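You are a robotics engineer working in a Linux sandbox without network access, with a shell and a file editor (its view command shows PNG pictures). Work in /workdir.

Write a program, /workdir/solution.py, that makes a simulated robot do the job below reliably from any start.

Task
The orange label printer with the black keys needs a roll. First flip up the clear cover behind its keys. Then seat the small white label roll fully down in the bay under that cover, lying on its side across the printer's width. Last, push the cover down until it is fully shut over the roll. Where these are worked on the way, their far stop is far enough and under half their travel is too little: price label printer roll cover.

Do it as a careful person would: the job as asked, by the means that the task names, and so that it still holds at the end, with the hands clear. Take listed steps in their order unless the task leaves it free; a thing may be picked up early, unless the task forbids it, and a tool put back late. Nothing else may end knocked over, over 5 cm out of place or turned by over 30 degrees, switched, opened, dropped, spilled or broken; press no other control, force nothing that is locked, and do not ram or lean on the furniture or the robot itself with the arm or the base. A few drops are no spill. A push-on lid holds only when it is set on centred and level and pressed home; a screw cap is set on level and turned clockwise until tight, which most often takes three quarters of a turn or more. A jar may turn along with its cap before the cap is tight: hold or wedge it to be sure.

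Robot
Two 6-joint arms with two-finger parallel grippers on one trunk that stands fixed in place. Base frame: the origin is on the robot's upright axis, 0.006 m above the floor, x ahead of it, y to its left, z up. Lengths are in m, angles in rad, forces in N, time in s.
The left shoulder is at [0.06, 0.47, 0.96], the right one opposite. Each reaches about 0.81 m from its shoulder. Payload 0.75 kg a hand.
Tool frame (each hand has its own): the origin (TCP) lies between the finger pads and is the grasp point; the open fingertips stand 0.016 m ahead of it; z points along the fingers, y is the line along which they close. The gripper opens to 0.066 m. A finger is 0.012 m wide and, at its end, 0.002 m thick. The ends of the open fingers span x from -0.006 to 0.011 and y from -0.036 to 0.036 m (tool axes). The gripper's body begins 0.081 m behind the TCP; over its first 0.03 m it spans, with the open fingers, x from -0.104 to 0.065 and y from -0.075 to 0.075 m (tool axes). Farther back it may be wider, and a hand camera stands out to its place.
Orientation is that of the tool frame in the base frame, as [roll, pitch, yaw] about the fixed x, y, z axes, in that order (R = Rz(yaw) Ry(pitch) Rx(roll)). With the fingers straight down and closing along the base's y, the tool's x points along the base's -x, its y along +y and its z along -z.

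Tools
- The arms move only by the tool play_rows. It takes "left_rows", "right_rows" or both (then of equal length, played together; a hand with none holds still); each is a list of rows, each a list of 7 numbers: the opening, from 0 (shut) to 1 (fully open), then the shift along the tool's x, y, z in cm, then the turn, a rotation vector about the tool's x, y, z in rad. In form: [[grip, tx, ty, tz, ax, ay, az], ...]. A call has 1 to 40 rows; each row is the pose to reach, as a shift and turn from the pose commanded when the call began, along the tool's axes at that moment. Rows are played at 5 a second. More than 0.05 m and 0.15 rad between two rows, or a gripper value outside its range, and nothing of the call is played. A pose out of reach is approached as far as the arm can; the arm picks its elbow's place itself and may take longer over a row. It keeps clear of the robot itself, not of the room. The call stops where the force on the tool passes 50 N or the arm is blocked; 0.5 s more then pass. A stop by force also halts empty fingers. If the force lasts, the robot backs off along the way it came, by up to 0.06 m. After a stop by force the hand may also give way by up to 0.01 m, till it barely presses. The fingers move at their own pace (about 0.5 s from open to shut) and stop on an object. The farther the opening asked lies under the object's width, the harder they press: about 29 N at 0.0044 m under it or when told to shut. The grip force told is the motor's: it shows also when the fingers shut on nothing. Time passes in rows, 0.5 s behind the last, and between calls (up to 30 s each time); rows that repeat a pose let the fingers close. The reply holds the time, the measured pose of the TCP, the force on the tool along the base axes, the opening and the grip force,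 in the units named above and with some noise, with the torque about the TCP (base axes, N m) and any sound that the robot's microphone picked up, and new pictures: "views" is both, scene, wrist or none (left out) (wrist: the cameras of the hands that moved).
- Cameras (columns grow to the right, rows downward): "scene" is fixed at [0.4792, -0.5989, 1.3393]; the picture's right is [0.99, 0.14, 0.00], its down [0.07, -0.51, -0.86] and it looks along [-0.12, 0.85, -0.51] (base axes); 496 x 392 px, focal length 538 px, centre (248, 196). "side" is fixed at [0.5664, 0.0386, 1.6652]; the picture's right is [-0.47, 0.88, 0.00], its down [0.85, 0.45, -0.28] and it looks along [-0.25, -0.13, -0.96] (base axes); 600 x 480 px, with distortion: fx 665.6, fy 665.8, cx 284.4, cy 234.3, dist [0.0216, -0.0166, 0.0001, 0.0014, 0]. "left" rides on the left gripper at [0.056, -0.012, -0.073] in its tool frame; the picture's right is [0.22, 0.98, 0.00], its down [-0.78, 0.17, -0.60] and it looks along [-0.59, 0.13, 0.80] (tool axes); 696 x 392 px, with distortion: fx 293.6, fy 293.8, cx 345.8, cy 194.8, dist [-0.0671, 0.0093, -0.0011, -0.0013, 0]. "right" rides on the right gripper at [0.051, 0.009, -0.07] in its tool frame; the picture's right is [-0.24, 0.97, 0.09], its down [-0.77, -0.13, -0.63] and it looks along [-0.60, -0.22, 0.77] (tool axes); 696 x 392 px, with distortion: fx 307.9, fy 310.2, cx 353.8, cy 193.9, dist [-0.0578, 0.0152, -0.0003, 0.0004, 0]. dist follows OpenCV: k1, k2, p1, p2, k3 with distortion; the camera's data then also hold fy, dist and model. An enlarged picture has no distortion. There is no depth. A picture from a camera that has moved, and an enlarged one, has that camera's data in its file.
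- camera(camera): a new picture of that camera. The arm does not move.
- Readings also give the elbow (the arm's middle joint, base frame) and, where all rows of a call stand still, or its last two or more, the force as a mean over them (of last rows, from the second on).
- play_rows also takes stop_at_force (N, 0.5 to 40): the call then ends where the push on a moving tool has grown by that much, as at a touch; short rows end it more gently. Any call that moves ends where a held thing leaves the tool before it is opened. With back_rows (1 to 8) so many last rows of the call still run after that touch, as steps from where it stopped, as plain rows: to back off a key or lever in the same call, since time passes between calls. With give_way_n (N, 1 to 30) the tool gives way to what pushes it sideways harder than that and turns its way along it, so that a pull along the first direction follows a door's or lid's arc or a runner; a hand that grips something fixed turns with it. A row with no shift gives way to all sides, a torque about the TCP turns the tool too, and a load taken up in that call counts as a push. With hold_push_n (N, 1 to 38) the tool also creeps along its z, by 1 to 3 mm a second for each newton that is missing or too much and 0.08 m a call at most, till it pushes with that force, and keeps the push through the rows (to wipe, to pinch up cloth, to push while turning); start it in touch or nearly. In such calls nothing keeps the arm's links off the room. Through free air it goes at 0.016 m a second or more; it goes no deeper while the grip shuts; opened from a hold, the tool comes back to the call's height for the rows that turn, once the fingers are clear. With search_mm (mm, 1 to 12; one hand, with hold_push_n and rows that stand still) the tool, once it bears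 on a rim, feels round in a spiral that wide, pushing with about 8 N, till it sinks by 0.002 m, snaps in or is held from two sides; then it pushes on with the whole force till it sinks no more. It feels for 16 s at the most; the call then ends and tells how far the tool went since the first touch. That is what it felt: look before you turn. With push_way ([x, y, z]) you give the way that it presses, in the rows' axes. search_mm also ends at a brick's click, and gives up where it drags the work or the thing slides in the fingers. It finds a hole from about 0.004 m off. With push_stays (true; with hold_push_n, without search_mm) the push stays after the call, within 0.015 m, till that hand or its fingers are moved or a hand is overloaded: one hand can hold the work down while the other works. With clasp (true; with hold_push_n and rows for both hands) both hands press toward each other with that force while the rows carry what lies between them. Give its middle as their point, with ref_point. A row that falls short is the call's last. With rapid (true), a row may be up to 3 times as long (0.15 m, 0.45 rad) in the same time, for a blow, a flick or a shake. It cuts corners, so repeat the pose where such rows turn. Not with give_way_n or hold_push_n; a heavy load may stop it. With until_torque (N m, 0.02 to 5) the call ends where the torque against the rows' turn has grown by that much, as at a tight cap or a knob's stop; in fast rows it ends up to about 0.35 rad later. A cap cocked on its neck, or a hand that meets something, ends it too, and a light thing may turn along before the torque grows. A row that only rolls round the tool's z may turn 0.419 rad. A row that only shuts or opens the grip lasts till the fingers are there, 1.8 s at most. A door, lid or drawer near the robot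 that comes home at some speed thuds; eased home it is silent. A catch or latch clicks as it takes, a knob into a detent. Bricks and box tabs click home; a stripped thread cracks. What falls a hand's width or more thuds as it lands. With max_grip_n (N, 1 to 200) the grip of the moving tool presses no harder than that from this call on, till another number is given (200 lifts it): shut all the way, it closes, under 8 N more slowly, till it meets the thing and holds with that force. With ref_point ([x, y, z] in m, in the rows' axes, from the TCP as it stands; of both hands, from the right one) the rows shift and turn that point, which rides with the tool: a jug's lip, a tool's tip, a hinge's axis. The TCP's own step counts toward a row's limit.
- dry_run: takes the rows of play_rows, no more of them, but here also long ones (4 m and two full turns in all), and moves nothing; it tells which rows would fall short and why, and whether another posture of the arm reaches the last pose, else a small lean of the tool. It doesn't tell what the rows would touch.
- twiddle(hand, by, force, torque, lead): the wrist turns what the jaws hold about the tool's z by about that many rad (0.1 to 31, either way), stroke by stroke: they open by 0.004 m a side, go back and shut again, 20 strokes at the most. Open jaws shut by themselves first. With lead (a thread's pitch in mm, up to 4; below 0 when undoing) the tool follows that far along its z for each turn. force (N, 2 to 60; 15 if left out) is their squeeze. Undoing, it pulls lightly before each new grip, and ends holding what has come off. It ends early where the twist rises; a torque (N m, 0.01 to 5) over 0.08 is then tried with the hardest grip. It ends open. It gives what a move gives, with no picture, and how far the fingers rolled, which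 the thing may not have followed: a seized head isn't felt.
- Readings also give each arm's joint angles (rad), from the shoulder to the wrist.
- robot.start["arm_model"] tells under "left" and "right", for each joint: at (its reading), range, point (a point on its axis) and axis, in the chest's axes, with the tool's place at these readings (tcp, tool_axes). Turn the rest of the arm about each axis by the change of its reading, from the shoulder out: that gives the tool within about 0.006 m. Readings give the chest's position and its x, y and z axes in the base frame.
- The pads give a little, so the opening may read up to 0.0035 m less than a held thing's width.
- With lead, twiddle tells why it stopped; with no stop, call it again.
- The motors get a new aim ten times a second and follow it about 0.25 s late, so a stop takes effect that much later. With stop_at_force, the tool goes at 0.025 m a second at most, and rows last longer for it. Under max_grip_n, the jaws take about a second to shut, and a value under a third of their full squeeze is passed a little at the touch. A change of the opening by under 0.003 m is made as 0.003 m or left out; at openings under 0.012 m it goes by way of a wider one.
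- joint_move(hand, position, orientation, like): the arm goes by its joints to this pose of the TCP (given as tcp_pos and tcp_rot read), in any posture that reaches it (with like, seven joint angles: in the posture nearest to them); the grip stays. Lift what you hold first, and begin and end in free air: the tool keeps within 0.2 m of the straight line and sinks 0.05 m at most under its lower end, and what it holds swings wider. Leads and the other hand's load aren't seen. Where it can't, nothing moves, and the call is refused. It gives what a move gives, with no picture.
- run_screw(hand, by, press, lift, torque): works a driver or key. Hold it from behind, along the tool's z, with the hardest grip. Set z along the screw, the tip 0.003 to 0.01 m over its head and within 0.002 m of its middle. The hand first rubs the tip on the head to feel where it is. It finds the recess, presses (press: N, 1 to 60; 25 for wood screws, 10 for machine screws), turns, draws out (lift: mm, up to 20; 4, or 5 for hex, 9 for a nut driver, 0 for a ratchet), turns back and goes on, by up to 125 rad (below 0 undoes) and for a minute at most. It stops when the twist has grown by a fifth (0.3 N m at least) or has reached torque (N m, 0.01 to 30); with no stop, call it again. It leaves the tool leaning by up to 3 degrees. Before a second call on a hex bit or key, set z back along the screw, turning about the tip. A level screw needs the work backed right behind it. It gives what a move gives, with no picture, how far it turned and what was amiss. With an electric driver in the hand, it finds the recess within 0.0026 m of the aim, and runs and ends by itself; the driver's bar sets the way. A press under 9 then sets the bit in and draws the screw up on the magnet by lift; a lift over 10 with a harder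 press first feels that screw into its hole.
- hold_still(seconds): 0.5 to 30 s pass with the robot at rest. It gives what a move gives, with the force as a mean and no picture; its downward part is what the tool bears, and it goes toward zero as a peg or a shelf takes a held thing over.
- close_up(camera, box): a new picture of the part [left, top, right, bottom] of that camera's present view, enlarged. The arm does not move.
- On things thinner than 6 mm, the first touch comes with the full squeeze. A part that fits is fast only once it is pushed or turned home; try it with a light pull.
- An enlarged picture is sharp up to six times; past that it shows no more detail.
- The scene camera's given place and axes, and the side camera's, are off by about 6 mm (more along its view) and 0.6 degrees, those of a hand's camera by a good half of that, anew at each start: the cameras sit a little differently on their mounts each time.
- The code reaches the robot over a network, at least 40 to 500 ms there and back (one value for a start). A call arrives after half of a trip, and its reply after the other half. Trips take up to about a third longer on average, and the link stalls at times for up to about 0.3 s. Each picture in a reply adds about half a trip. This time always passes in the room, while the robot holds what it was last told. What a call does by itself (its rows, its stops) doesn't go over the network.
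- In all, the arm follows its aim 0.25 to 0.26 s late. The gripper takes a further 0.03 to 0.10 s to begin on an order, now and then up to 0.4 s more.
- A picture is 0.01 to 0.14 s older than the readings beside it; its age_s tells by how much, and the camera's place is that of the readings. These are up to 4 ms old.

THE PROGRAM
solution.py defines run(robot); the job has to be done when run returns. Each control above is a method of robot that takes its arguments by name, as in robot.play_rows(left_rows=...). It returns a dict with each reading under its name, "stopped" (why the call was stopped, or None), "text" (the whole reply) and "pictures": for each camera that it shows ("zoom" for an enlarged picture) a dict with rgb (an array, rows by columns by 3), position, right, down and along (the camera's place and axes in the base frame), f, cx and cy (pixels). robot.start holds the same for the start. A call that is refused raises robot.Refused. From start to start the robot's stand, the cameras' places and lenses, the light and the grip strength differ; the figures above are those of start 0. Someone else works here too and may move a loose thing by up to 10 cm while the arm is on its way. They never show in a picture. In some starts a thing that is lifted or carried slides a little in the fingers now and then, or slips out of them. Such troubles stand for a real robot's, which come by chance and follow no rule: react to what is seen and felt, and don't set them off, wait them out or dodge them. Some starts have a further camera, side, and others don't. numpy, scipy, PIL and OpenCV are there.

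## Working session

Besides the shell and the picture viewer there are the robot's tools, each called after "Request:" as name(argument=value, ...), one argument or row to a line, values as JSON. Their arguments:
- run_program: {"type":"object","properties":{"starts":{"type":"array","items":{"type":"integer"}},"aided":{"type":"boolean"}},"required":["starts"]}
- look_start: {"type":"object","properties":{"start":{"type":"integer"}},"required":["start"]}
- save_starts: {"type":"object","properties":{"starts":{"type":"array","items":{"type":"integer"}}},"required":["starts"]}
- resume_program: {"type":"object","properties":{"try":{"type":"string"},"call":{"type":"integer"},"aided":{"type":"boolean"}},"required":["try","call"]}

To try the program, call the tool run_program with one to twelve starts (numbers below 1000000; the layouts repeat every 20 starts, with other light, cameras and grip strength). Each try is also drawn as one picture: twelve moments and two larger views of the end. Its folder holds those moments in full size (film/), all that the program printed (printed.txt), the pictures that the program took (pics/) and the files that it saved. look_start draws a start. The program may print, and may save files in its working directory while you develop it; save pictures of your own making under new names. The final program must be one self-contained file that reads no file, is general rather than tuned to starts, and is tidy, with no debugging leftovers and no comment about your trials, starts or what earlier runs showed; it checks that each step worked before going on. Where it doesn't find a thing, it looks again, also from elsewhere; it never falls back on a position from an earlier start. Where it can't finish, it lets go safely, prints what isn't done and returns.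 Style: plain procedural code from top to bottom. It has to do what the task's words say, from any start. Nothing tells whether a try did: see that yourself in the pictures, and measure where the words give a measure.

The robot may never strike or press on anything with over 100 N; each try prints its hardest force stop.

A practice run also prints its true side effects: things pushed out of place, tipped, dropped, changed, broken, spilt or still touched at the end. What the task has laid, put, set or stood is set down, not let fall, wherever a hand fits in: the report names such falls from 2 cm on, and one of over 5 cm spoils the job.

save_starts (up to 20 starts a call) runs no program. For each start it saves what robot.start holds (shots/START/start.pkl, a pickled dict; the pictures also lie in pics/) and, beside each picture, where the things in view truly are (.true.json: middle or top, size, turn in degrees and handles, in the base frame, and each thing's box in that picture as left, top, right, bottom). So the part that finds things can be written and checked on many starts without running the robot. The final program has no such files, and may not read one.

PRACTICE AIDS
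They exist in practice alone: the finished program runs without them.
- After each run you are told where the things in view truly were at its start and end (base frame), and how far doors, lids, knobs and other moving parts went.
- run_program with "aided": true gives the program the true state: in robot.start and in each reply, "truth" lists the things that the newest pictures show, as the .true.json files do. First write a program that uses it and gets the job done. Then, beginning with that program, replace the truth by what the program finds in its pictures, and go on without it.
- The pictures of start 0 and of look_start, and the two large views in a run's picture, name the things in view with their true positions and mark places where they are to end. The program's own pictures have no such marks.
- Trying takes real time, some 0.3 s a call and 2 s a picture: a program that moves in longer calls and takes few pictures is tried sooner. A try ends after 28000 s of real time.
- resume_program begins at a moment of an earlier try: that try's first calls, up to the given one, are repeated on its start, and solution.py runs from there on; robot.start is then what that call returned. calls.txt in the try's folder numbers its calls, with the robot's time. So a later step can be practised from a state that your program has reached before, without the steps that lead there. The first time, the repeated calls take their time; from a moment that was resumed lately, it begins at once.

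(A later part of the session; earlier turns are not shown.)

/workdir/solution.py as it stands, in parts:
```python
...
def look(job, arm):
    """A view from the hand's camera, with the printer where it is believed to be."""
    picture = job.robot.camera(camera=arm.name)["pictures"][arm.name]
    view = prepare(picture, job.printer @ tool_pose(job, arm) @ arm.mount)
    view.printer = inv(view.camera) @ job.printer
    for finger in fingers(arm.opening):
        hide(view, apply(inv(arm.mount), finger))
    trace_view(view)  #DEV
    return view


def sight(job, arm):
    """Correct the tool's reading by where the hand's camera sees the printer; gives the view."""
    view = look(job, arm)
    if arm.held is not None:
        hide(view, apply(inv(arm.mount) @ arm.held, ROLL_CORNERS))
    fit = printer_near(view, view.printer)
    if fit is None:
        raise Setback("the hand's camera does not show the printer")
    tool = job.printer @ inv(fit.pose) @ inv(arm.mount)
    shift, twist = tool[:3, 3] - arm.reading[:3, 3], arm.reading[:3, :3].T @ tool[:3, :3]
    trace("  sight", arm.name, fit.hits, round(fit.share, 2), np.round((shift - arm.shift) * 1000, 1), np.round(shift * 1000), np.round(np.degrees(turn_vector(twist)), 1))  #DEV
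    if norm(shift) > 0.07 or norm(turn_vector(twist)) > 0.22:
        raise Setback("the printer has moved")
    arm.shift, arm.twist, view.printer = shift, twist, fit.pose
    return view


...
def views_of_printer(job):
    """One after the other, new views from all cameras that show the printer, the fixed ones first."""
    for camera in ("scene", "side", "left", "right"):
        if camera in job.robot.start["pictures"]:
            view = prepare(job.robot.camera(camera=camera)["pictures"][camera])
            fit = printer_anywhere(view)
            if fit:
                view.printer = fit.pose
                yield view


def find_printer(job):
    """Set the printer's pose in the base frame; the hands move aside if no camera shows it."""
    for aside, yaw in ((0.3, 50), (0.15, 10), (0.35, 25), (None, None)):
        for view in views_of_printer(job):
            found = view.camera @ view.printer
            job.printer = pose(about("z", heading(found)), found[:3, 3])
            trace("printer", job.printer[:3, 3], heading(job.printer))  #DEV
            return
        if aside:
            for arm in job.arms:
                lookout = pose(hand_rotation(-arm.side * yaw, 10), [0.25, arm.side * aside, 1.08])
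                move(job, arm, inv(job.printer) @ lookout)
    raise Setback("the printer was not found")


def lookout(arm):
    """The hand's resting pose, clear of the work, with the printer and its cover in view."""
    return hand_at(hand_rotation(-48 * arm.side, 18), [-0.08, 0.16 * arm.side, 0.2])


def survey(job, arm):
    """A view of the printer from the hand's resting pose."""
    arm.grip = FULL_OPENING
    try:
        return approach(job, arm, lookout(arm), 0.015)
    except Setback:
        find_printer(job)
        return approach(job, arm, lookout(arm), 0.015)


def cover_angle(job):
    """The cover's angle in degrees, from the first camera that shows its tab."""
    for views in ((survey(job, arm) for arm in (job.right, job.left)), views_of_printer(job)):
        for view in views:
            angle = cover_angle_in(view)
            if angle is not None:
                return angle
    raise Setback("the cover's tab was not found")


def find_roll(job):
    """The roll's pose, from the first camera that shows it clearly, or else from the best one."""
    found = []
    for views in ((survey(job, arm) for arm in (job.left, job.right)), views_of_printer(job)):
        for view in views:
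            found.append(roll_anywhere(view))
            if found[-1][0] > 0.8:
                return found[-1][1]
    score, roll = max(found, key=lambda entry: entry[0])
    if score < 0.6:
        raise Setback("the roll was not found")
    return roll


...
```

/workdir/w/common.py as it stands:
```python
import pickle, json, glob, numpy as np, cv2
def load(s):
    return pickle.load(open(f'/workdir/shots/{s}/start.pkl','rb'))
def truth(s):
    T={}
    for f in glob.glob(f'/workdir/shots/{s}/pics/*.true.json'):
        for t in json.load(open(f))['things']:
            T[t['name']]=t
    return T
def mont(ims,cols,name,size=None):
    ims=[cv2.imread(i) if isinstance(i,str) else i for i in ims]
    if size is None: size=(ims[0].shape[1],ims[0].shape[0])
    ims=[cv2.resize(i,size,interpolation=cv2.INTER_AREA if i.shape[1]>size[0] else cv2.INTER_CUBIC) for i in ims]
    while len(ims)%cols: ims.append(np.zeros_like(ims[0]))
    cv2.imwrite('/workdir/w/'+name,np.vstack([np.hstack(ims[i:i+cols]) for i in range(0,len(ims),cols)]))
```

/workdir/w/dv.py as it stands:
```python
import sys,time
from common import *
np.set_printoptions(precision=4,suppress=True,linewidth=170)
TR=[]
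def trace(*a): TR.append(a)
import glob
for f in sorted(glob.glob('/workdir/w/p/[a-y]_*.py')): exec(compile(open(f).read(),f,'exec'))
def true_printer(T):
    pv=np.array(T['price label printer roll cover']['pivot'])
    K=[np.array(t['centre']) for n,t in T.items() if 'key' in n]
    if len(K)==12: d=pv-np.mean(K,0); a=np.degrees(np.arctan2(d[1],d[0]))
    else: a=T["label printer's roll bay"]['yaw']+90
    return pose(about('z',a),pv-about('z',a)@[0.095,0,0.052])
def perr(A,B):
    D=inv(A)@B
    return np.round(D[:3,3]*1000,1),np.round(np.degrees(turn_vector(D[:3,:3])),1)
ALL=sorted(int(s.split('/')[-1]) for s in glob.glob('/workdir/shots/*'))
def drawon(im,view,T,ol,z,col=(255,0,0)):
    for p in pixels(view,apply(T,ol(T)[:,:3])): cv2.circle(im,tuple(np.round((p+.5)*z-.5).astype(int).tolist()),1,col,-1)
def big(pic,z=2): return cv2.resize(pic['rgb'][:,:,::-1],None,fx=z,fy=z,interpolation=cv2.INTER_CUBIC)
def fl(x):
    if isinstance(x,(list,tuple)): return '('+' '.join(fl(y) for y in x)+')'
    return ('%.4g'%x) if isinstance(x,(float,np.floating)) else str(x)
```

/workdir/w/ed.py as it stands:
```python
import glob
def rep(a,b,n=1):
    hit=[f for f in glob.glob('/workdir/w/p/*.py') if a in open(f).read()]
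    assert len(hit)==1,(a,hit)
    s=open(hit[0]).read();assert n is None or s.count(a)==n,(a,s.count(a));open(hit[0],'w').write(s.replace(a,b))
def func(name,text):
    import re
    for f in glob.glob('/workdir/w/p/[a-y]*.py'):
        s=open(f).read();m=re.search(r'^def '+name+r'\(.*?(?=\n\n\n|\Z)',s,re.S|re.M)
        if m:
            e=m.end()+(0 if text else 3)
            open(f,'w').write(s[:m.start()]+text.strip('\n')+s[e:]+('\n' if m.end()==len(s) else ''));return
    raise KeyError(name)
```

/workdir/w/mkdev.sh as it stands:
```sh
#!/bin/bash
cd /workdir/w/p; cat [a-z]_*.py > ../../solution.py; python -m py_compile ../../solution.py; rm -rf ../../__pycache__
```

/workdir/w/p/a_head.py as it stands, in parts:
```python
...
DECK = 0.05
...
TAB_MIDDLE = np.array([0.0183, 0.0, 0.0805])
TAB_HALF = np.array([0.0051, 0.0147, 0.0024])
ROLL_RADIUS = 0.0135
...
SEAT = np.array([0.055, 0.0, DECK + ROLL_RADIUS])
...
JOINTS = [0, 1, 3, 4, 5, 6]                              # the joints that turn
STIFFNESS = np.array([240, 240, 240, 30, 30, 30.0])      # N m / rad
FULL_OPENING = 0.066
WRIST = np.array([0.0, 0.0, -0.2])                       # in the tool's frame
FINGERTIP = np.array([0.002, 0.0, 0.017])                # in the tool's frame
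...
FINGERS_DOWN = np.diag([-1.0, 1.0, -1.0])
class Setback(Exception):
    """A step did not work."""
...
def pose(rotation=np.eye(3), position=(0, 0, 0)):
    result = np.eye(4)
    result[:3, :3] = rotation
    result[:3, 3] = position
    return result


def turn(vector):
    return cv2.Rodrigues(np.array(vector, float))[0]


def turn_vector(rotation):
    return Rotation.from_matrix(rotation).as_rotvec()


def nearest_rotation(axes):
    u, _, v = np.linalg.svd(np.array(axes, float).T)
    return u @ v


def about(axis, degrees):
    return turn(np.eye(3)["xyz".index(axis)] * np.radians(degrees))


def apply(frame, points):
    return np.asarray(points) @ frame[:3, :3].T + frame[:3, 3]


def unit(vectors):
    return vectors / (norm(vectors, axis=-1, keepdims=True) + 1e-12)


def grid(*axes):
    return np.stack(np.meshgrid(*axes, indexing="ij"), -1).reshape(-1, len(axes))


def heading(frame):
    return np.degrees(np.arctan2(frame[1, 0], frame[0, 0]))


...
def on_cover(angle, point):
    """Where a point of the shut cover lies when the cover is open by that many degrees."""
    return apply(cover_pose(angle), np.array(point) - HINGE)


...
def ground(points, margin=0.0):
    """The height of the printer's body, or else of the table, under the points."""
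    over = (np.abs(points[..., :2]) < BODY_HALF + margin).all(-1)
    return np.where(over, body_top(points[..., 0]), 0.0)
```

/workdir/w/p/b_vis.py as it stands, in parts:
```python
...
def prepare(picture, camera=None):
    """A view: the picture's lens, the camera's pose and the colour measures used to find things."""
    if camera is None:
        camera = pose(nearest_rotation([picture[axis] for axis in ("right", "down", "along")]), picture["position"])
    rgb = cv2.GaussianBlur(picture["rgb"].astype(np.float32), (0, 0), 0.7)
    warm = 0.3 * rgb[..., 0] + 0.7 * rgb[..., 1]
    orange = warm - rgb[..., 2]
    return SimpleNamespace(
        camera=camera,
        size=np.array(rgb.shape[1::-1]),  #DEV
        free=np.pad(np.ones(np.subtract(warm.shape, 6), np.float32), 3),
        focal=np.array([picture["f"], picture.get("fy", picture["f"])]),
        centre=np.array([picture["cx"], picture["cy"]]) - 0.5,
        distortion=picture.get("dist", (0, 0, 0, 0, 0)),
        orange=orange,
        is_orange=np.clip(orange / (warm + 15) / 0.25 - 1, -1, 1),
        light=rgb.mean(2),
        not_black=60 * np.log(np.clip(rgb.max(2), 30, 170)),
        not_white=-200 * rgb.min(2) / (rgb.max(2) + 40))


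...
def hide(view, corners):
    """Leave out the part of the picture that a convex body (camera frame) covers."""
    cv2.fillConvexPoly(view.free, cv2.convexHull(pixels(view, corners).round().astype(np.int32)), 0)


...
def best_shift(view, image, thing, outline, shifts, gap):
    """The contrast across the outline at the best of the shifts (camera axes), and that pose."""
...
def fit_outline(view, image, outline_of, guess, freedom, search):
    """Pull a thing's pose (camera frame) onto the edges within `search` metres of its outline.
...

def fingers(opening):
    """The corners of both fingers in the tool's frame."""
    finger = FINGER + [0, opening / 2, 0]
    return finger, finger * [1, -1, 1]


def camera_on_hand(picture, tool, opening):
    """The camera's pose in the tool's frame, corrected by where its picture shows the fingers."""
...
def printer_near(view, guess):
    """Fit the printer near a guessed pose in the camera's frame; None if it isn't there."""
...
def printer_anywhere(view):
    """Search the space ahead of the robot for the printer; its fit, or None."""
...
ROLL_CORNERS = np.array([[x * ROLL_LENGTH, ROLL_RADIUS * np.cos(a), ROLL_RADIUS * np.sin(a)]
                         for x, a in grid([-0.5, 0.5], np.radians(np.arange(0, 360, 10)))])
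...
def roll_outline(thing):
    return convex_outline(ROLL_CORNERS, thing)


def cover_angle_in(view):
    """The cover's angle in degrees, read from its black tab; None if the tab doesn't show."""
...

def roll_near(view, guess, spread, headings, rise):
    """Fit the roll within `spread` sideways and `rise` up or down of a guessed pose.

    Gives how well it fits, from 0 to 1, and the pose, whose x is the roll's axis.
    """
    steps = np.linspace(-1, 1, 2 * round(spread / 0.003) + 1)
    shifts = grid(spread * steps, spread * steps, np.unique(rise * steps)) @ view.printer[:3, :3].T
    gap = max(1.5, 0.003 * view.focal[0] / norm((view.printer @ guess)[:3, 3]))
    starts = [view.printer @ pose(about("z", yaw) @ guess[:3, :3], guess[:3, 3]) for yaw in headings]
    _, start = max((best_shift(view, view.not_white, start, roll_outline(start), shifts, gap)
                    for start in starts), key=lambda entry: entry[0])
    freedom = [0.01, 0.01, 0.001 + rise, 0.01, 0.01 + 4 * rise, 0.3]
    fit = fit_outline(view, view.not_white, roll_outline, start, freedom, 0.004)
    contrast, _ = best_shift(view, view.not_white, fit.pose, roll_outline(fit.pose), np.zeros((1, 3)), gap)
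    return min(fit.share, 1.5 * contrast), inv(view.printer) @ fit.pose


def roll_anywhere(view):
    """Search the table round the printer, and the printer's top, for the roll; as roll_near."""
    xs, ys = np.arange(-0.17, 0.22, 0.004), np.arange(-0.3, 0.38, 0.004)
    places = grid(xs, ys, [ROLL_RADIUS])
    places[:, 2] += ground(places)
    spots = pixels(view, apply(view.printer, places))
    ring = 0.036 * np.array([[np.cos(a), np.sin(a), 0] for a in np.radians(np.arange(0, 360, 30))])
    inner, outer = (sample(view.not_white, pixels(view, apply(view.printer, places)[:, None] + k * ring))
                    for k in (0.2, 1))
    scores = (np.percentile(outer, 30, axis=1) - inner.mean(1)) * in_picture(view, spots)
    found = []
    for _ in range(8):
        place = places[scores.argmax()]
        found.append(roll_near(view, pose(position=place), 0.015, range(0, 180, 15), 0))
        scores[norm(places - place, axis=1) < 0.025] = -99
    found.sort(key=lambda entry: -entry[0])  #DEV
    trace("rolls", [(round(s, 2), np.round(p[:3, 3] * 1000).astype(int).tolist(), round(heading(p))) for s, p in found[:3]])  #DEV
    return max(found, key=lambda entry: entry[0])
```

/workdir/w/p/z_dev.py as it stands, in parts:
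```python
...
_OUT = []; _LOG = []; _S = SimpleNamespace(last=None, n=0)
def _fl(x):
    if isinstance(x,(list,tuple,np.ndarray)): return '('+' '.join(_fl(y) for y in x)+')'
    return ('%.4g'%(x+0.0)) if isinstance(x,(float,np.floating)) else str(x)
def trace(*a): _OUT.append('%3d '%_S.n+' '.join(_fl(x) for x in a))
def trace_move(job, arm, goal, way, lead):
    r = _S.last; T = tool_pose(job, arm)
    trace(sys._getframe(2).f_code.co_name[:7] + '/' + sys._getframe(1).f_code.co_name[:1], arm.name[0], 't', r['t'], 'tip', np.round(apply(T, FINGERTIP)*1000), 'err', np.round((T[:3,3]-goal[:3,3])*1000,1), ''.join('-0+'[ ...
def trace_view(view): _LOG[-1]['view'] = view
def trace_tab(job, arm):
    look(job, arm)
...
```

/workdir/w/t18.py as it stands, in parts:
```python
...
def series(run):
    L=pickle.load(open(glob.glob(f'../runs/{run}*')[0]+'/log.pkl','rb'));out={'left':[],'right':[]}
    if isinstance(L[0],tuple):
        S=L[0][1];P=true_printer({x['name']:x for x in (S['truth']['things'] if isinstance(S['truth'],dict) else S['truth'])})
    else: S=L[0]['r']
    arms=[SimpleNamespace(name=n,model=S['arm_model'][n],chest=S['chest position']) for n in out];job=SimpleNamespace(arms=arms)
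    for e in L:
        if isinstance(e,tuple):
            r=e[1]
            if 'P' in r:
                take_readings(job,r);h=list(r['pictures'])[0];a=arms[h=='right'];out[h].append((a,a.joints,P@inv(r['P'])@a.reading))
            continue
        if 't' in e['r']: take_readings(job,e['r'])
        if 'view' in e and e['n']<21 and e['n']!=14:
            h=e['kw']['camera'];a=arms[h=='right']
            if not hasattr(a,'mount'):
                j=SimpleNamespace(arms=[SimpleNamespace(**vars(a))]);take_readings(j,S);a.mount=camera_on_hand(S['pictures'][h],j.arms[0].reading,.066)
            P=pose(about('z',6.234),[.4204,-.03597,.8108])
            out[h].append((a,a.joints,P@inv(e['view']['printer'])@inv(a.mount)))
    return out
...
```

```bash
cd /workdir/w/p && cat > c_arm.py <<'E'
# ---------------------------------------------------------------- the arms
# Because of friction and sag, a joint only moves up once its aim leads it by `high`, and only
# down once the lead is `low`. Its true angle is its reading plus an offset that the cameras tell.

def kinematics(arm, joints):
    """The tool's pose in the base frame at these joint angles, and the Jacobian."""
    model = arm.model
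    frame = pose(position=arm.chest)
    axes = []
    for joint, angle in zip(JOINTS, joints):
        axis, point = unit(np.array(model["axis"][joint])), np.array(model["point"][joint])
        axes.append((frame[:3, :3] @ axis, apply(frame, point)))
        rotation = turn(axis * (angle - model["at"][joint]))
        frame = frame @ pose(rotation, point - rotation @ point)
    tool = frame @ pose(nearest_rotation(model["tool_axes"]), model["tcp"])
    axes, points = np.array(axes).transpose(1, 0, 2)
    return tool, np.c_[np.cross(axes, tool[:3, 3] - points), axes].T


def solve_joints(arm, target, joints, count=6):
    """Joint angles near the given ones for a tool pose in the base frame.

    With a count of 3 the wrist stays as it is, and only the position is met.
    """
    joints = np.array(joints, float)
    for _ in range(50):
        tool, jacobian = kinematics(arm, joints)
        error, jacobian = difference(target, tool)[:count], jacobian[:count, :count]
        if np.abs(error).max() < 1e-5:
            break
        step = np.linalg.solve(jacobian.T @ jacobian + 1e-5 * np.eye(count), jacobian.T @ error)
        joints[:count] += step * min(1, 0.3 / np.abs(step).max())
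    return joints


def posture(job, arm, tool):
    """The true joint angles for a tool pose, with the elbow up and the wrist bent down."""
    joints = solve_joints(arm, job.printer @ tool, [0.8, 0.4, 1.5, 0, 1, 0])
    if joints[4] < 0:
        joints[3:] = joints[3] + np.pi, -joints[4], joints[5] + np.pi
    return (joints + np.pi) % (2 * np.pi) - np.pi


def take_readings(job, reply):
    for arm in job.arms:
        rotation = Rotation.from_euler("xyz", reply[arm.name + "_tcp_rot"]).as_matrix()
        arm.reading = pose(rotation, reply[arm.name + "_tcp_pos"])
        arm.joints = solve_joints(arm, arm.reading, np.array(reply[arm.name + "_joint angles"])[JOINTS])
        arm.opening = reply[arm.name + "_opening"]


def tool_pose(job, arm):
    """Where the tool is, as well as is known."""
    return inv(job.printer) @ kinematics(arm, arm.joints + arm.offsets)[0]


def play(job, arm, aims):
    """Command these poses (base frame) one after the other, with the arm's present grip."""
    steps = []
    for start, end in zip([arm.aim] + aims, aims):
        change = difference(end, start)
        count = int(max(norm(change[:3]) / 0.028, norm(change[3:]) / 0.14)) + 1
        steps += [changed(start, change * (k + 1) / count) for k in range(count)]
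    for first in range(0, len(steps), 40):
        batch = steps[first:first + 40]
        moves = [inv(arm.aim) @ aim for aim in batch]
        rows = [np.r_[arm.grip / FULL_OPENING, 100 * m[:3, 3], turn_vector(m[:3, :3])].tolist() for m in moves]
        reply = job.robot.play_rows(**{arm.name + "_rows": rows})
        take_readings(job, reply)
        arm.aim = batch[-1]
        if reply["stopped"]:
            for each in job.arms:    # after a stop both arms hold where they are, and no longer sag
                each.aim = each.reading
                each.low, each.high = (each.low - each.high) / 2, (each.high - each.low) / 2
            raise Setback(reply["stopped"])


def joint_path(job, arm, goals, pace):
    """Joint readings that take the tool through the goals in straight lines, slowing at the end."""
    path = [arm.joints + arm.offsets]
    for goal in goals:
        start, end = path[-1], posture(job, arm, goal)
        first, last = kinematics(arm, start)[0], kinematics(arm, end)[0]
        if norm(difference(last, job.printer @ goal)[:3]) > 0.005:
            raise Setback("the place is out of reach")
        change = difference(last, first)
        count = int(max(norm(change[:3]), np.abs(end - start).max() / 7) / pace) + 1
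        parts = np.r_[1:count, count - 0.4, count] if goal is goals[-1] else np.r_[1:count + 1]
        path += [solve_joints(arm, changed(first, part * change), start + part * (end - start), 3)
                 for part in parts / count]
    return np.array(path) - arm.offsets


def move(job, arm, *goals, pace=0.02, touching=False):
    """Take the tool through the goals, leading each joint past its friction."""
    path = joint_path(job, arm, goals, pace)
    lead = np.clip(solve_joints(arm, arm.aim, arm.joints) - arm.joints, arm.low, arm.high)
    turned_at, way, aims = path[0], np.zeros(6), []
    for previous, joints in zip(path, path[1:]):
        moving = (np.abs(joints - turned_at) > 0.001) | ((joints - turned_at) * way > 0)
        way = np.where(moving, np.sign(joints - turned_at), way)
        turned_at = np.where(moving, joints, turned_at)
        needed = np.select([way > 0, way < 0], [arm.high, arm.low], lead)
        if np.abs(needed - lead)[:3].max() > 0.01:
            aims.append(previous + needed)
        lead = needed
        aims.append(joints + lead)
    play(job, arm, [kinematics(arm, aim)[0] for aim in aims + aims[-1:]])
    if not touching:
        short = 0.7 * np.clip(path[-1] - arm.joints, -0.012, 0.012)
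        arm.high = np.maximum(arm.high + short * (way > 0), arm.low)
        arm.low = np.minimum(arm.low + short * (way < 0), arm.high)
    trace_move(job, arm, goals[-1], way, aims[-1] - arm.joints)  #DEV


def distance_to(job, arm, goal):
    return norm(tool_pose(job, arm)[:3, 3] - goal[:3, 3])


def settle(job, arm, goal):
    """Move slowly to the goal, and correct until the tool reads within 2 mm of it."""
    for _ in range(3):
        move(job, arm, goal, pace=0.007)
        if distance_to(job, arm, goal) < 0.002:
            break


def press(job, arm, force):
    """Bear on what is under the fingertips, building up to about that force."""
    tool, jacobian = kinematics(arm, arm.joints + arm.offsets)
    push = job.printer[:3, :3] @ force
    give = jacobian.T @ np.r_[push, np.cross(tool[:3, :3] @ FINGERTIP, push)] / STIFFNESS
    slack = arm.joints + (arm.low + arm.high) / 2
    play(job, arm, [kinematics(arm, slack + part * give)[0] for part in np.linspace(0.1, 1, 10)])
    trace_move(job, arm, inv(job.printer) @ tool, np.zeros(6), give)  #DEV


def set_grip(job, arm, width):
    arm.grip = width
    play(job, arm, [arm.aim] * 3)
    trace("grip", arm.name, width, arm.opening)  #DEV


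def hand_rotation(yaw, pitch, lean=0):
    """Fingers down, pitched to point toward the heading `yaw`, then leant about that heading."""
    return about("z", yaw) @ about("x", lean) @ about("y", -pitch) @ FINGERS_DOWN


def hand_at(rotation, place, part=FINGERTIP):
    """The tool's pose that brings a part of the hand to a place."""
    return pose(rotation, np.array(place) - rotation @ part)


def shifted(tool, x=0.0, y=0.0, z=0.0):
    return pose(position=(x, y, z)) @ tool


def backed_off(tool, distance):
    return tool @ pose(position=(0, 0, -distance))


def awkwardness(job, arm, tool, opening):
    """How bad a pose is for reach, for the wrist, and for room over table, printer and open cover."""
    points = apply(tool, np.vstack([HAND_BODY, *fingers(opening)]))
    by_cover = (np.abs(points[:, :2] - [0.108, 0]) < [0.02, 0.055]).all(1)
    clash = max(0, (np.where(by_cover, 0.135, ground(points, 0.004)) - points[:, 2]).max())
    stretch = norm(apply(job.printer @ tool, WRIST) - arm.chest - arm.model["point"][1])
    if clash > 0.01 or stretch > 0.6:
        return np.inf
    wrist = posture(job, arm, tool)[3:]
    return (2000 * clash + (max(0, stretch - 0.53) / 0.025) ** 2 + 20 * max(0, 0.35 - wrist[1])
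            + 20 * max(0, np.abs(wrist).max() - 2.5))


E
cat > d_look.py <<'E'
# ---------------------------------------------------------------- looking
# job.doubt is the covariance of the printer's x, y, z and heading and of both arms' offsets.

def look(job, arm):
    """A view from the hand's camera, with the printer where it is believed to be."""
    picture = job.robot.camera(camera=arm.name)["pictures"][arm.name]
    view = prepare(picture, job.printer @ tool_pose(job, arm) @ arm.mount)
    view.printer = inv(view.camera) @ job.printer
    for finger in fingers(arm.opening):
        hide(view, apply(inv(arm.mount), finger))
    trace_view(view)  #DEV
    return view


def reconcile(job, arm, view):
    """Share out what a hand's view of the printer differs by, to the arm and the printer (Kalman)."""
    seen = view.camera @ view.printer @ pose(position=(0, 0, DECK))
    error = difference(shifted(job.printer, z=DECK), seen)
    tool, jacobian = kinematics(arm, arm.joints + arm.offsets)
    jacobian[:3] += np.cross(jacobian[3:].T, seen[:3, 3] - tool[:3, 3]).T
    effect = np.hstack([-np.eye(6)[:, [0, 1, 2, 5]]] + [jacobian * (each is arm) for each in job.arms])
    drift = np.repeat([0.003 * (each is arm) for each in job.arms], 6)
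    for slide in (0.0005, 0.05):
        doubt = job.doubt + np.diag(np.r_[slide, slide, 0, 5 * slide, drift] ** 2)
        weight = inv(effect @ doubt @ effect.T + np.diag(np.repeat([0.0005, 0.005], 3) ** 2))
        if error @ weight @ error < 15:
            break
    gain = doubt @ effect.T @ weight
    job.doubt = doubt - gain @ effect @ doubt
    place, spin, *offsets = np.split(gain @ error, [3, 4, 10])
    job.printer = changed(job.printer, np.r_[place, 0, 0, spin])
    for each, offset in zip(job.arms, offsets):
        each.offsets = each.offsets + offset
    trace("    e", np.round(error[:3] * 1000, 1), np.round(np.degrees(error[3:]), 1), "MOVED" * (slide > 0.01), round(error @ weight @ error), np.round(arm.offsets * 1000), np.round(job.printer[:3, 3] * 1000), round(heading(job.printer), 1), end=1)  #DEV


def sight(job, arm):
    """Find the printer with the hand's camera and correct what is believed; gives the view."""
    view = look(job, arm)
    if arm.held is not None:
        hide(view, apply(inv(arm.mount) @ arm.held, ROLL_CORNERS))
    fit = printer_near(view, view.printer) or printer_anywhere(view)
    if fit is None:
        raise Setback("the hand's camera does not show the printer")
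    view.printer = fit.pose
    trace("  sight", arm.name[0], fit.hits, round(fit.share, 2))  #DEV
    reconcile(job, arm, view)
    return view


def approach(job, arm, goal, within):
    """Go to the goal until the hand's camera shows that the tool is that near to it."""
    for _ in range(4):
        move(job, arm, goal)
        view = sight(job, arm)
        if distance_to(job, arm, goal) < within:
            return view
    raise Setback("the hand does not get to its place")


def views_of_printer(job):
    """One after the other, new views from all cameras that show the printer, the fixed ones first."""
    for camera in ("scene", "side", "left", "right"):
        if camera in job.robot.start["pictures"]:
            view = prepare(job.robot.camera(camera=camera)["pictures"][camera])
            fit = printer_anywhere(view)
            if fit:
                view.printer = fit.pose
                yield view


def find_printer(job):
    """Set the printer's pose in the base frame; the hands move about if no camera shows it."""
    view = next(views_of_printer(job), None)
    for aside, yaw in ((0.32, 55), (0.15, 5), (0.35, 25)):
        if view is None:
            for arm in job.arms:
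                elsewhere = pose(hand_rotation(-arm.side * yaw, 10), [0.25, arm.side * aside, 1.08])
                move(job, arm, inv(job.printer) @ elsewhere)
            view = next(views_of_printer(job), None)
    if view is None:
        raise Setback("the printer was not found")
    found = view.camera @ view.printer
    job.printer = pose(about("z", heading(found)), found[:3, 3])
    job.doubt[:4], job.doubt[:, :4] = 0, 0
    job.doubt[:4, :4] = np.diag([0.008, 0.008, 0.008, 0.012]) ** 2
    trace("printer", job.printer[:3, 3], heading(job.printer))  #DEV


def lookout(arm):
    """The hand's resting pose, clear of the work, with the printer and its cover in view."""
    return hand_at(hand_rotation(-48 * arm.side, 18), [-0.08, 0.16 * arm.side, 0.2])


def survey(job, arm):
    """A view of the printer from the hand's resting pose."""
    if arm.held is None:
        arm.grip = FULL_OPENING
    try:
        return approach(job, arm, lookout(arm), 0.025)
    except Setback:
        find_printer(job)
        return approach(job, arm, lookout(arm), 0.025)


def all_views(job, *arms):
    """New views of the printer: from these hands at rest, then from every camera."""
    for arm in arms:
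        yield survey(job, arm)
    yield from views_of_printer(job)


def cover_angle(job):
    """The cover's angle in degrees, from the first camera that shows its tab."""
    for view in all_views(job, job.right, job.left):
        angle = cover_angle_in(view)
        if angle is not None:
            return angle
    raise Setback("the cover's tab was not found")


def find_roll(job):
    """The roll's pose, from the first camera that shows it clearly, or else from the best one."""
    found = []
    for view in all_views(job, job.left, job.right):
        found.append(roll_anywhere(view))
        if found[-1][0] > 0.8:
            break
    score, roll = max(found, key=lambda entry: entry[0])
    if score < 0.6:
        raise Setback("the roll was not found")
    return roll


def refit_roll(job, arm, roll, spread, swing):
    """The roll's pose as the hand's camera sees it near the given one, or None."""
    view = look(job, arm)
    score, found = roll_near(view, roll, spread, swing)
    trace("  roll", round(score, 2), np.round((found[:3, 3] - roll[:3, 3]) * 1000, 1), np.round(found[:3, 3] * 1000, 1), np.round(np.degrees(turn_vector(found[:3, :3])), 1))  #DEV
    view.roll = found  #DEV
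    return found if score > 0.45 else None


E
cat > e_task.py <<'E'
# ---------------------------------------------------------------- working the cover

def unlatch_cover(job, angle):
    """Lift the cover out of its catch by the tab, while the left hand holds the printer down."""
    left, right = job.left, job.right
    at_tab = hand_at(hand_rotation(0, 38, 15), on_cover(angle, TAB_MIDDLE), [-0.0005, 0, 0.012])
    right.grip = 0.046
    approach(job, right, shifted(at_tab, x=-0.075, z=0.03), 0.02)
    approach(job, right, shifted(at_tab, x=-0.03, z=0.012), 0.006)
    settle(job, right, at_tab)
    set_grip(job, right, 0)
    if abs(right.opening - 2 * TAB_HALF[1]) > 0.004:
        raise Setback("the fingers missed the cover's tab")

    *way_in, on_display = [hand_at(hand_rotation(-85, pitch) @ about("z", -8), [0.002, y, z]) for pitch, y, z in
                           ((42, 0.15, 0.12), (54, 0.09, 0.08), (58, 0.055, 0.064), (58, 0.03, 0.052))]
    left.grip = 0
    for tool, within in zip(way_in, (0.03, 0.012, 0.006)):
        approach(job, left, tool, within)
    move(job, left, on_display, pace=0.008, touching=True)
    press(job, left, [3, 0, -27])

    pinch = tool_pose(job, right)
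    pads = apply(inv(pinch), on_cover(angle, TAB_MIDDLE))
    arc = [hand_at(about("y", 0.45 * lift) @ pinch[:3, :3], on_cover(angle + lift, TAB_MIDDLE), pads)
           for lift in range(4, 33, 4)]
    for tool in arc[:-1]:  #DEV
        move(job, right, tool, pace=0.003, touching=True)  #DEV
    arc = arc[-1:]  #DEV
    move(job, right, *arc, pace=0.003, touching=True)
    trace_tab(job, right)  #DEV
    set_grip(job, right, 0.04)
    move(job, left, *way_in[::-1], lookout(left))
    move(job, right, shifted(tool_pose(job, right), x=-0.04, z=0.03))


def swing_cover_up(job, angle, beyond):
    """Push the unlatched cover to its far stop, with the shut fingers under its front rim."""
    right = job.right
    rim, finger_back = [0.0255, -0.01, 0.051], [-0.0076, 0, 0.003]
    arc = [hand_at(hand_rotation(15, 28 + 0.22 * a), on_cover(a, rim), finger_back)
           for a in np.linspace(np.clip(angle, 30, 70), 89 + beyond, 8)]
    approach(job, right, hand_at(hand_rotation(15, 30), [-0.04, -0.01, 0.10]), 0.01)
    set_grip(job, right, 0)
    move(job, right, shifted(arc[0], x=-0.03))
    move(job, right, *arc, pace=0.006, touching=True)
    trace_tab(job, right)  #DEV
    move(job, right, shifted(arc[-1], x=-0.04), shifted(arc[-1], x=-0.08, z=0.04), pace=0.012)


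def push_cover_down(job, angle, deeper, force):
    """Draw the cover forward with the shut fingers laid over its tab, and press it home."""
    right = job.right
    arc = [hand_at(hand_rotation(40, 32 + a / 8), on_cover(a, [0.024 + deeper, 0.004, 0.086 + 0.008 * a / 90]))
           for a in np.linspace(angle, 0, 12)]
    approach(job, right, hand_at(hand_rotation(40, 20), [-0.02, -0.05, 0.14]), 0.015)
    set_grip(job, right, 0)
    over = shifted(arc[0], z=0.175 - arc[0][2, 3])
    move(job, right, shifted(tool_pose(job, right), z=0.02), over, shifted(arc[0], z=0.02))
    trace_tab(job, right)  #DEV
    for tool in arc[:-1]:  #DEV
        move(job, right, tool, pace=0.006, touching=True)  #DEV
        job.robot.camera(camera="scene")  #DEV
    arc = arc[-1:]  #DEV
    move(job, right, *arc, pace=0.006, touching=True)
    for part in (0.5, 1):
        press(job, right, [0, 0, -part * force])
    trace_tab(job, right)  #DEV
    move(job, right, shifted(tool_pose(job, right), z=0.05))


# ---------------------------------------------------------------- carrying the roll

def grasp_pose(roll, pitch, lean):
    """The tool's pose on a lying roll, as deep as the lower fingertip has room for."""
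    room = 0.012 if roll[2, 3] < 2 * ROLL_RADIUS else 0.009
    (sin_pitch, sin_lean), (cos_pitch, cos_lean) = (f(np.radians([pitch, lean])) for f in (np.sin, np.cos))
    depth = np.clip((room - 0.023 * abs(sin_lean)) / cos_lean, 0.004, 0.0095)
    along = 0.0177 - (depth - 0.0054 * sin_pitch) / cos_pitch
    return hand_at(hand_rotation(heading(roll), pitch, lean), roll[:3, 3], [0.001, 0, along])


def seat_pose(arm, held, lean):
    """The tool's pose with the held roll in the bay and the fingertips just over the bay's ribs."""
    pitch = np.degrees(np.arctan2(held[2, 0], -held[0, 0]))
    tool = hand_at(hand_rotation(-90 * arm.side, pitch, lean * arm.side), SEAT + [0.001, 0, 0], held[:3, 3])
    lowest = apply(tool, np.vstack(fingers(RELEASE_OPENING)))[:, 2].min()
    return shifted(tool, z=max(0.002, DECK + 0.0045 - lowest))


def best_lean(job, arm, held):
    """The cost and the lean toward the robot with which this arm best lays the roll in the bay."""
    return min((awkwardness(job, arm, seat_pose(arm, held, lean), RELEASE_OPENING) + lean / 15, lean)
               for lean in (15, 20, 25, 30))


def plan_grasp(job, roll):
    """The arm, the roll's pose as that arm takes it (end for end or not), the pitch and the lean."""
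    plans = []
    for arm in job.arms:
        for flip, pitch, lean in grid([0, 180], [42, 32, 20], range(-24, 25, 8)):
            taken = roll @ pose(about("z", flip))
            tool = grasp_pose(taken, pitch, lean)
            cost = awkwardness(job, arm, shifted(tool, z=0.003), GRASP_OPENING) + (lean / 12) ** 2
            if cost < np.inf:
                plans.append((cost + best_lean(job, arm, inv(tool) @ taken)[0], arm, taken, pitch, lean))
    cost, *plan = min(plans, key=lambda plan: plan[0], default=[np.inf])
    if cost > 25:
        raise Setback("the roll lies where no hand can take it")
    trace("plan", cost, plan[0].name, heading(plan[1]), plan[2:])  #DEV
    return plan


def pick_roll(job, roll):
    """Take the roll by its sides, following it by camera on the way in; gives the arm."""
    arm, roll, pitch, lean = plan_grasp(job, roll)
    high = backed_off(grasp_pose(roll, min(pitch, 30), lean), 0.075)
    move(job, arm, shifted(high, z=0.17 - high[2, 3]))
    for part, back, spread, swing in ((0.7, 0.075, 0.024, 15), (1, 0.03, 0.012, 5)):
        move(job, arm, backed_off(grasp_pose(roll, part * pitch, lean), back))
        arm.grip = GRASP_OPENING
        roll = refit_roll(job, arm, roll, [spread, spread, spread / 2], swing)
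        if roll is None:
            raise Setback("the roll is no longer where it was")
    set_grip(job, arm, GRASP_OPENING)
    tool = grasp_pose(roll, pitch, lean)
    move(job, arm, backed_off(tool, 0.022), pace=0.007)
    settle(job, arm, tool)
    refit_roll(job, arm, roll, [0.006, 0.006, 0.003], 0)  #DEV
    set_grip(job, arm, 0)
    if abs(arm.opening - 2 * ROLL_RADIUS) > 0.004:
        raise Setback("the fingers missed the roll")
    arm.held = inv(tool_pose(job, arm)) @ roll
    arm.held[1, 3] = 0
    arm.held[:3, :3] = tool[:3, :3].T @ roll[:3, :3] @ about("x", lean)
    arm.picked_at = tool_pose(job, arm)
    move(job, arm, shifted(arm.picked_at, z=0.035), pace=0.01)
    check_hold(job, arm)
    return arm


def check_hold(job, arm):
    """Make sure that the roll is still in the fingers, and see where it sits in them."""
    if abs(arm.opening - 2 * ROLL_RADIUS) > 0.006:
        raise Setback("the roll has left the fingers")
    tool = tool_pose(job, arm)
    roll = refit_roll(job, arm, tool @ arm.held, [0.012, 0, 0.009], 0)
    if roll is not None:
        arm.held = inv(tool) @ roll
    trace("  held", np.round(arm.held[:3, 3] * 1000, 1), np.round(arm.held[:3, 0], 3), arm.opening)  #DEV


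def seat_roll(job, arm):
    """Carry the held roll in from the side, lay it in the bay and draw the hand back."""
    _, lean = best_lean(job, arm, arm.held)
    trace("lean", lean, _)  #DEV
    seat = seat_pose(arm, arm.held, lean)
    approach(job, arm, shifted(seat, x=-0.02, y=0.11 * arm.side, z=0.035), 0.02)
    approach(job, arm, shifted(seat, x=-0.008, y=0.014 * arm.side, z=0.018), 0.006)
    check_hold(job, arm)
    settle(job, arm, seat_pose(arm, arm.held, lean))
    trace_tab(job, arm)  #DEV
    set_grip(job, arm, RELEASE_OPENING)
    arm.held = None
    arm.grip = 0.038
    clear = backed_off(tool_pose(job, arm), 0.04)
    move(job, arm, clear, pace=0.008)
    move(job, arm, shifted(clear, x=-0.04, z=0.04))


def is_seated(roll):
    off = np.abs(roll[:3, 3] - SEAT)
    return (off < [0.0045, 0.008, 0.003]).all() and abs(roll[1, 0]) > np.cos(np.radians(8))


# ---------------------------------------------------------------- the job
# Each step looks first. It gives True if its part is done, and else makes one attempt at it.

def open_cover(job, attempt):
    angle = cover_angle(job)
    if angle < 18:
        unlatch_cover(job, max(angle, 0))
    elif angle < 87:
        swing_cover_up(job, angle, min(2 * attempt, 8) if angle > 70 else 0)
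    return angle >= 87


def load_roll(job, attempt):
    arm = next((arm for arm in job.arms if arm.held is not None), None)
    if arm is None:
        roll = find_roll(job)
        if is_seated(roll):
            return True
        arm = pick_roll(job, roll)
    seat_roll(job, arm)
    return False


def shut_cover(job, attempt):
    angle = cover_angle(job)
    if angle >= 1:
        push_cover_down(job, angle, min(0.003 * attempt, 0.009), min(20 + 5 * attempt, 35))
    return angle < 1


def withdraw(job):
    """Let go of anything but a well held roll, and take both hands back to their resting poses."""
    for arm in job.arms:
        if abs(arm.opening - 2 * ROLL_RADIUS) > 0.006:
            arm.held = None
        if arm.held is None and arm.grip == 0 and arm.opening > 0.002:
            set_grip(job, arm, min(arm.opening + 0.01, FULL_OPENING))
    for arm in job.arms:
        tool = tool_pose(job, arm)
        if tool[2, 3] < 0.16:
            clear = backed_off(tool, 0.06)
            move(job, arm, clear, shifted(clear, z=max(0.17 - clear[2, 3], 0)), lookout(arm))


def work_at(job, step):
    """Repeat a step until it is seen to be done; gives whether it is."""
    for attempt in range(8):
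        if attempt > 3: break  #DEV
        try:
            if step(job, attempt):
                return True
        except Setback as setback:
            trace("SETBACK", setback)  #DEV
            print("Trying again:", setback)
            withdraw(job)
    return False


def get_ready(robot):
    start = robot.start
    arms = [SimpleNamespace(name=name, side=side, model=start["arm_model"][name],
                            chest=np.array(start["chest position"]), offsets=np.zeros(6),
                            low=np.array([-4, -40, -14, -6, -6, -4]) / 1000,
                            high=np.array([4, -4, 5, 3, 3, 4]) / 1000, grip=FULL_OPENING, held=None)
            for name, side in (("left", 1), ("right", -1))]
    job = SimpleNamespace(robot=robot, arms=arms, left=arms[0], right=arms[1], printer=pose(),
                          doubt=np.diag([0.0] * 4 + [0.02, 0.02, 0.03, 0.05, 0.05, 0.05] * 2) ** 2)
    take_readings(job, start)
    for arm in arms:
        arm.mount = camera_on_hand(start["pictures"][arm.name], arm.reading, arm.opening)
    for arm in arms:
        arm.aim = pose(hand_rotation(-30 * arm.side, 10), [0.27, 0.22 * arm.side, 1.08])
        take_readings(job, robot.joint_move(
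            hand=arm.name, position=arm.aim[:3, 3].tolist(),
            orientation=Rotation.from_matrix(arm.aim[:3, :3]).as_euler("xyz").tolist()))
    return job


def run(robot):
    job = get_ready(robot)
    find_printer(job)
    survey(job, job.left)
    for step in (open_cover, load_roll, shut_cover):
        if not work_at(job, step):
            print("Not done:", step.__name__)
            return
    print("Done")
E
cd .. && python - <<'E'
from ed import *
rep('''def unit(vectors)''','''def difference(end, start):
    """The shift and the turn vector that lead from one pose to another."""
    return np.r_[end[:3, 3] - start[:3, 3], turn_vector(end[:3, :3] @ start[:3, :3].T)]


def changed(start, change):
    return pose(turn(change[3:]) @ start[:3, :3], start[:3, 3] + change[:3])


def unit(vectors)''')
rep("FULL_OPENING = 0.066\n","FULL_OPENING, GRASP_OPENING, RELEASE_OPENING = 0.066, 0.044, 0.033\n")
rep('''def fingers(opening):''','''HAND_BODY = np.vstack([                                  # the fingers' rail and the camera, with a margin
    grid(np.linspace(-0.04, 0.033, 5), np.linspace(-0.08, 0.08, 11), [-0.105, -0.076]),
    grid([0.04, 0.07], [-0.03, 0, 0.03], [-0.09, -0.062])])


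def fingers(opening):''')
rep("not_white=-200 * rgb.min(2) / (rgb.max(2) + 40))","not_white=-200 * rgb.min(2) / (rgb.max(2) + 10) + 2 * np.maximum(70 - rgb.max(2), 0))")
func('roll_near','''def roll_near(view, guess, spread, swing):
    """Fit the roll near a guessed pose, whose x is the roll's axis.

    It may lie `spread` metres off along its own axes, and be turned by `swing` degrees about its z.
    Gives how well it fits, from 0 to 1, and the pose.
    """
    guess = view.printer @ guess
    shifts = grid(*(np.linspace(-s, s, 2 * round(s / 0.003) + 1) for s in spread)) @ guess[:3, :3].T
    gap = max(1.5, 0.0025 * view.focal[0] / norm(guess[:3, 3]))
    starts = [guess @ pose(about("z", 15 * k)) for k in range(-(swing // 15), swing // 15 + 1)]
    _, start = max((best_shift(view, view.not_white, start, roll_outline(start), shifts, gap)
                    for start in starts), key=lambda entry: entry[0])
    freedom = np.r_[np.add(spread, 0.0005), 0.01, 0.005 + 4 * spread[2], 0.005 + np.radians(min(swing, 20))]
    fit = fit_outline(view, view.not_white, roll_outline, start, freedom, 0.004)
    contrast, _ = best_shift(view, view.not_white, fit.pose, roll_outline(fit.pose), np.zeros((1, 3)), gap)
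    return min(fit.share, 1.5 * contrast), inv(view.printer) @ fit.pose''')
rep("0.015, range(0, 180, 15), 0))","[0.015, 0.015, 0], 90))")
rep("def trace(*a): _OUT.append('%3d '%_S.n+' '.join(_fl(x) for x in a))","""def trace(*a, end=0):
    if end: _OUT[-1] += ' '.join(_fl(x) for x in a)[3:]
    else: _OUT.append('%3d '%_S.n+' '.join(_fl(x) for x in a))""")
rep("'t', r['t'], 'tip', ","")
E
sed -i 's/def trace(\*a)/def trace(*a,**k)/' dv.py; ./mkdev.sh; cat > t19.py <<'E'
from dv import *
def mkjob(s):
    S=load(s)
    arms=[SimpleNamespace(name=n,side=d,model=S['arm_model'][n],chest=np.array(S['chest position']),offsets=np.zeros(6),held=None) for n,d in(('left',1),('right',-1))]
    job=SimpleNamespace(arms=arms,left=arms[0],right=arms[1],printer=true_printer(truth(s)));take_readings(job,S);return job
if __name__=='__main__':
  for s in range(20):
    job=mkjob(s);t=time.time();TR.clear()
    arm,roll,p,l=plan_grasp(job,pose(position=[.03,.141,.0135]))
    print(s,fl(TR[0]),fl(best_lean(job,arm,inv(grasp_pose(roll,p,l))@roll)),round(time.time()-t,1),end=' ')
    try: plan_grasp(job,pose(about('z',90),SEAT));print(fl(TR[1]))
    except Setback: print('no')
E
python t19.py
```

```text
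0 (plan 2.292 left 0 (42 0)) (2.292 30) 0.2 (plan 5.185 right 90 (20 -24))
1 (plan 1.44 left 0 (32 0)) (1.44 20) 0.2 (plan 5 right 90 (20 -24))
2 (plan 1.354 left 0 (32 0)) (1.354 20) 0.2 (plan 5.333 right 90 (32 -24))
3 (plan 1.667 left 0 (42 0)) (1.667 25) 0.2 (plan 5.487 right 90 (32 -24))
4 (plan 1.333 left 0 (32 0)) (1.333 20) 0.2 (plan 5.035 left -90 (20 24))
5 (plan 1.714 left 0 (42 0)) (1.714 25) 0.2 (plan 5 right 90 (20 -24))
6 (plan 2.739 left 0 (42 0)) (2.739 30) 0.2 (plan 5 right 90 (20 -24))
7 (plan 3.31 left 0 (42 0)) (3.31 30) 0.1 (plan 5.333 right 90 (32 -24))
8 (plan 2.414 left 0 (42 0)) (2.414 30) 0.2 (plan 5.093 right 90 (20 -24))
9 (plan 3.163 left 0 (42 0)) (3.163 30) 0.2 (plan 5 right 90 (20 -24))
10 (plan 1.667 left 0 (42 0)) (1.667 25) 0.2 (plan 5 right 90 (20 -24))
11 (plan 1.333 left 0 (32 0)) (1.333 20) 0.2 (plan 5 left -90 (20 24))
12 (plan 2.322 left 0 (42 0)) (2.322 30) 0.2 (plan 5 right 90 (20 -24))
13 (plan 1.475 left 0 (32 0)) (1.475 20) 0.3 (plan 5 right 90 (20 -24))
14 (plan 3.731 right 0 (42 16)) (1.667 25) 0.2 (plan 5 right 90 (20 -24))
15 (plan 1.333 left 0 (32 0)) (1.333 20) 0.2 (plan 5 right 90 (20 -24))
16 (plan 1.342 left 0 (32 0)) (1.342 20) 0.2 (plan 5.333 left -90 (32 24))
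17 (plan 1.348 left 0 (32 0)) (1.348 20) 0.3 (plan 5 right 90 (20 -24))
18 (plan 1.586 left 0 (32 0)) (1.586 20) 0.2 (plan 5.007 right 90 (20 -24))
19 (plan 1.333 left 0 (32 0)) (1.333 20) 0.2 (plan 5.032 right 90 (20 -24))
```

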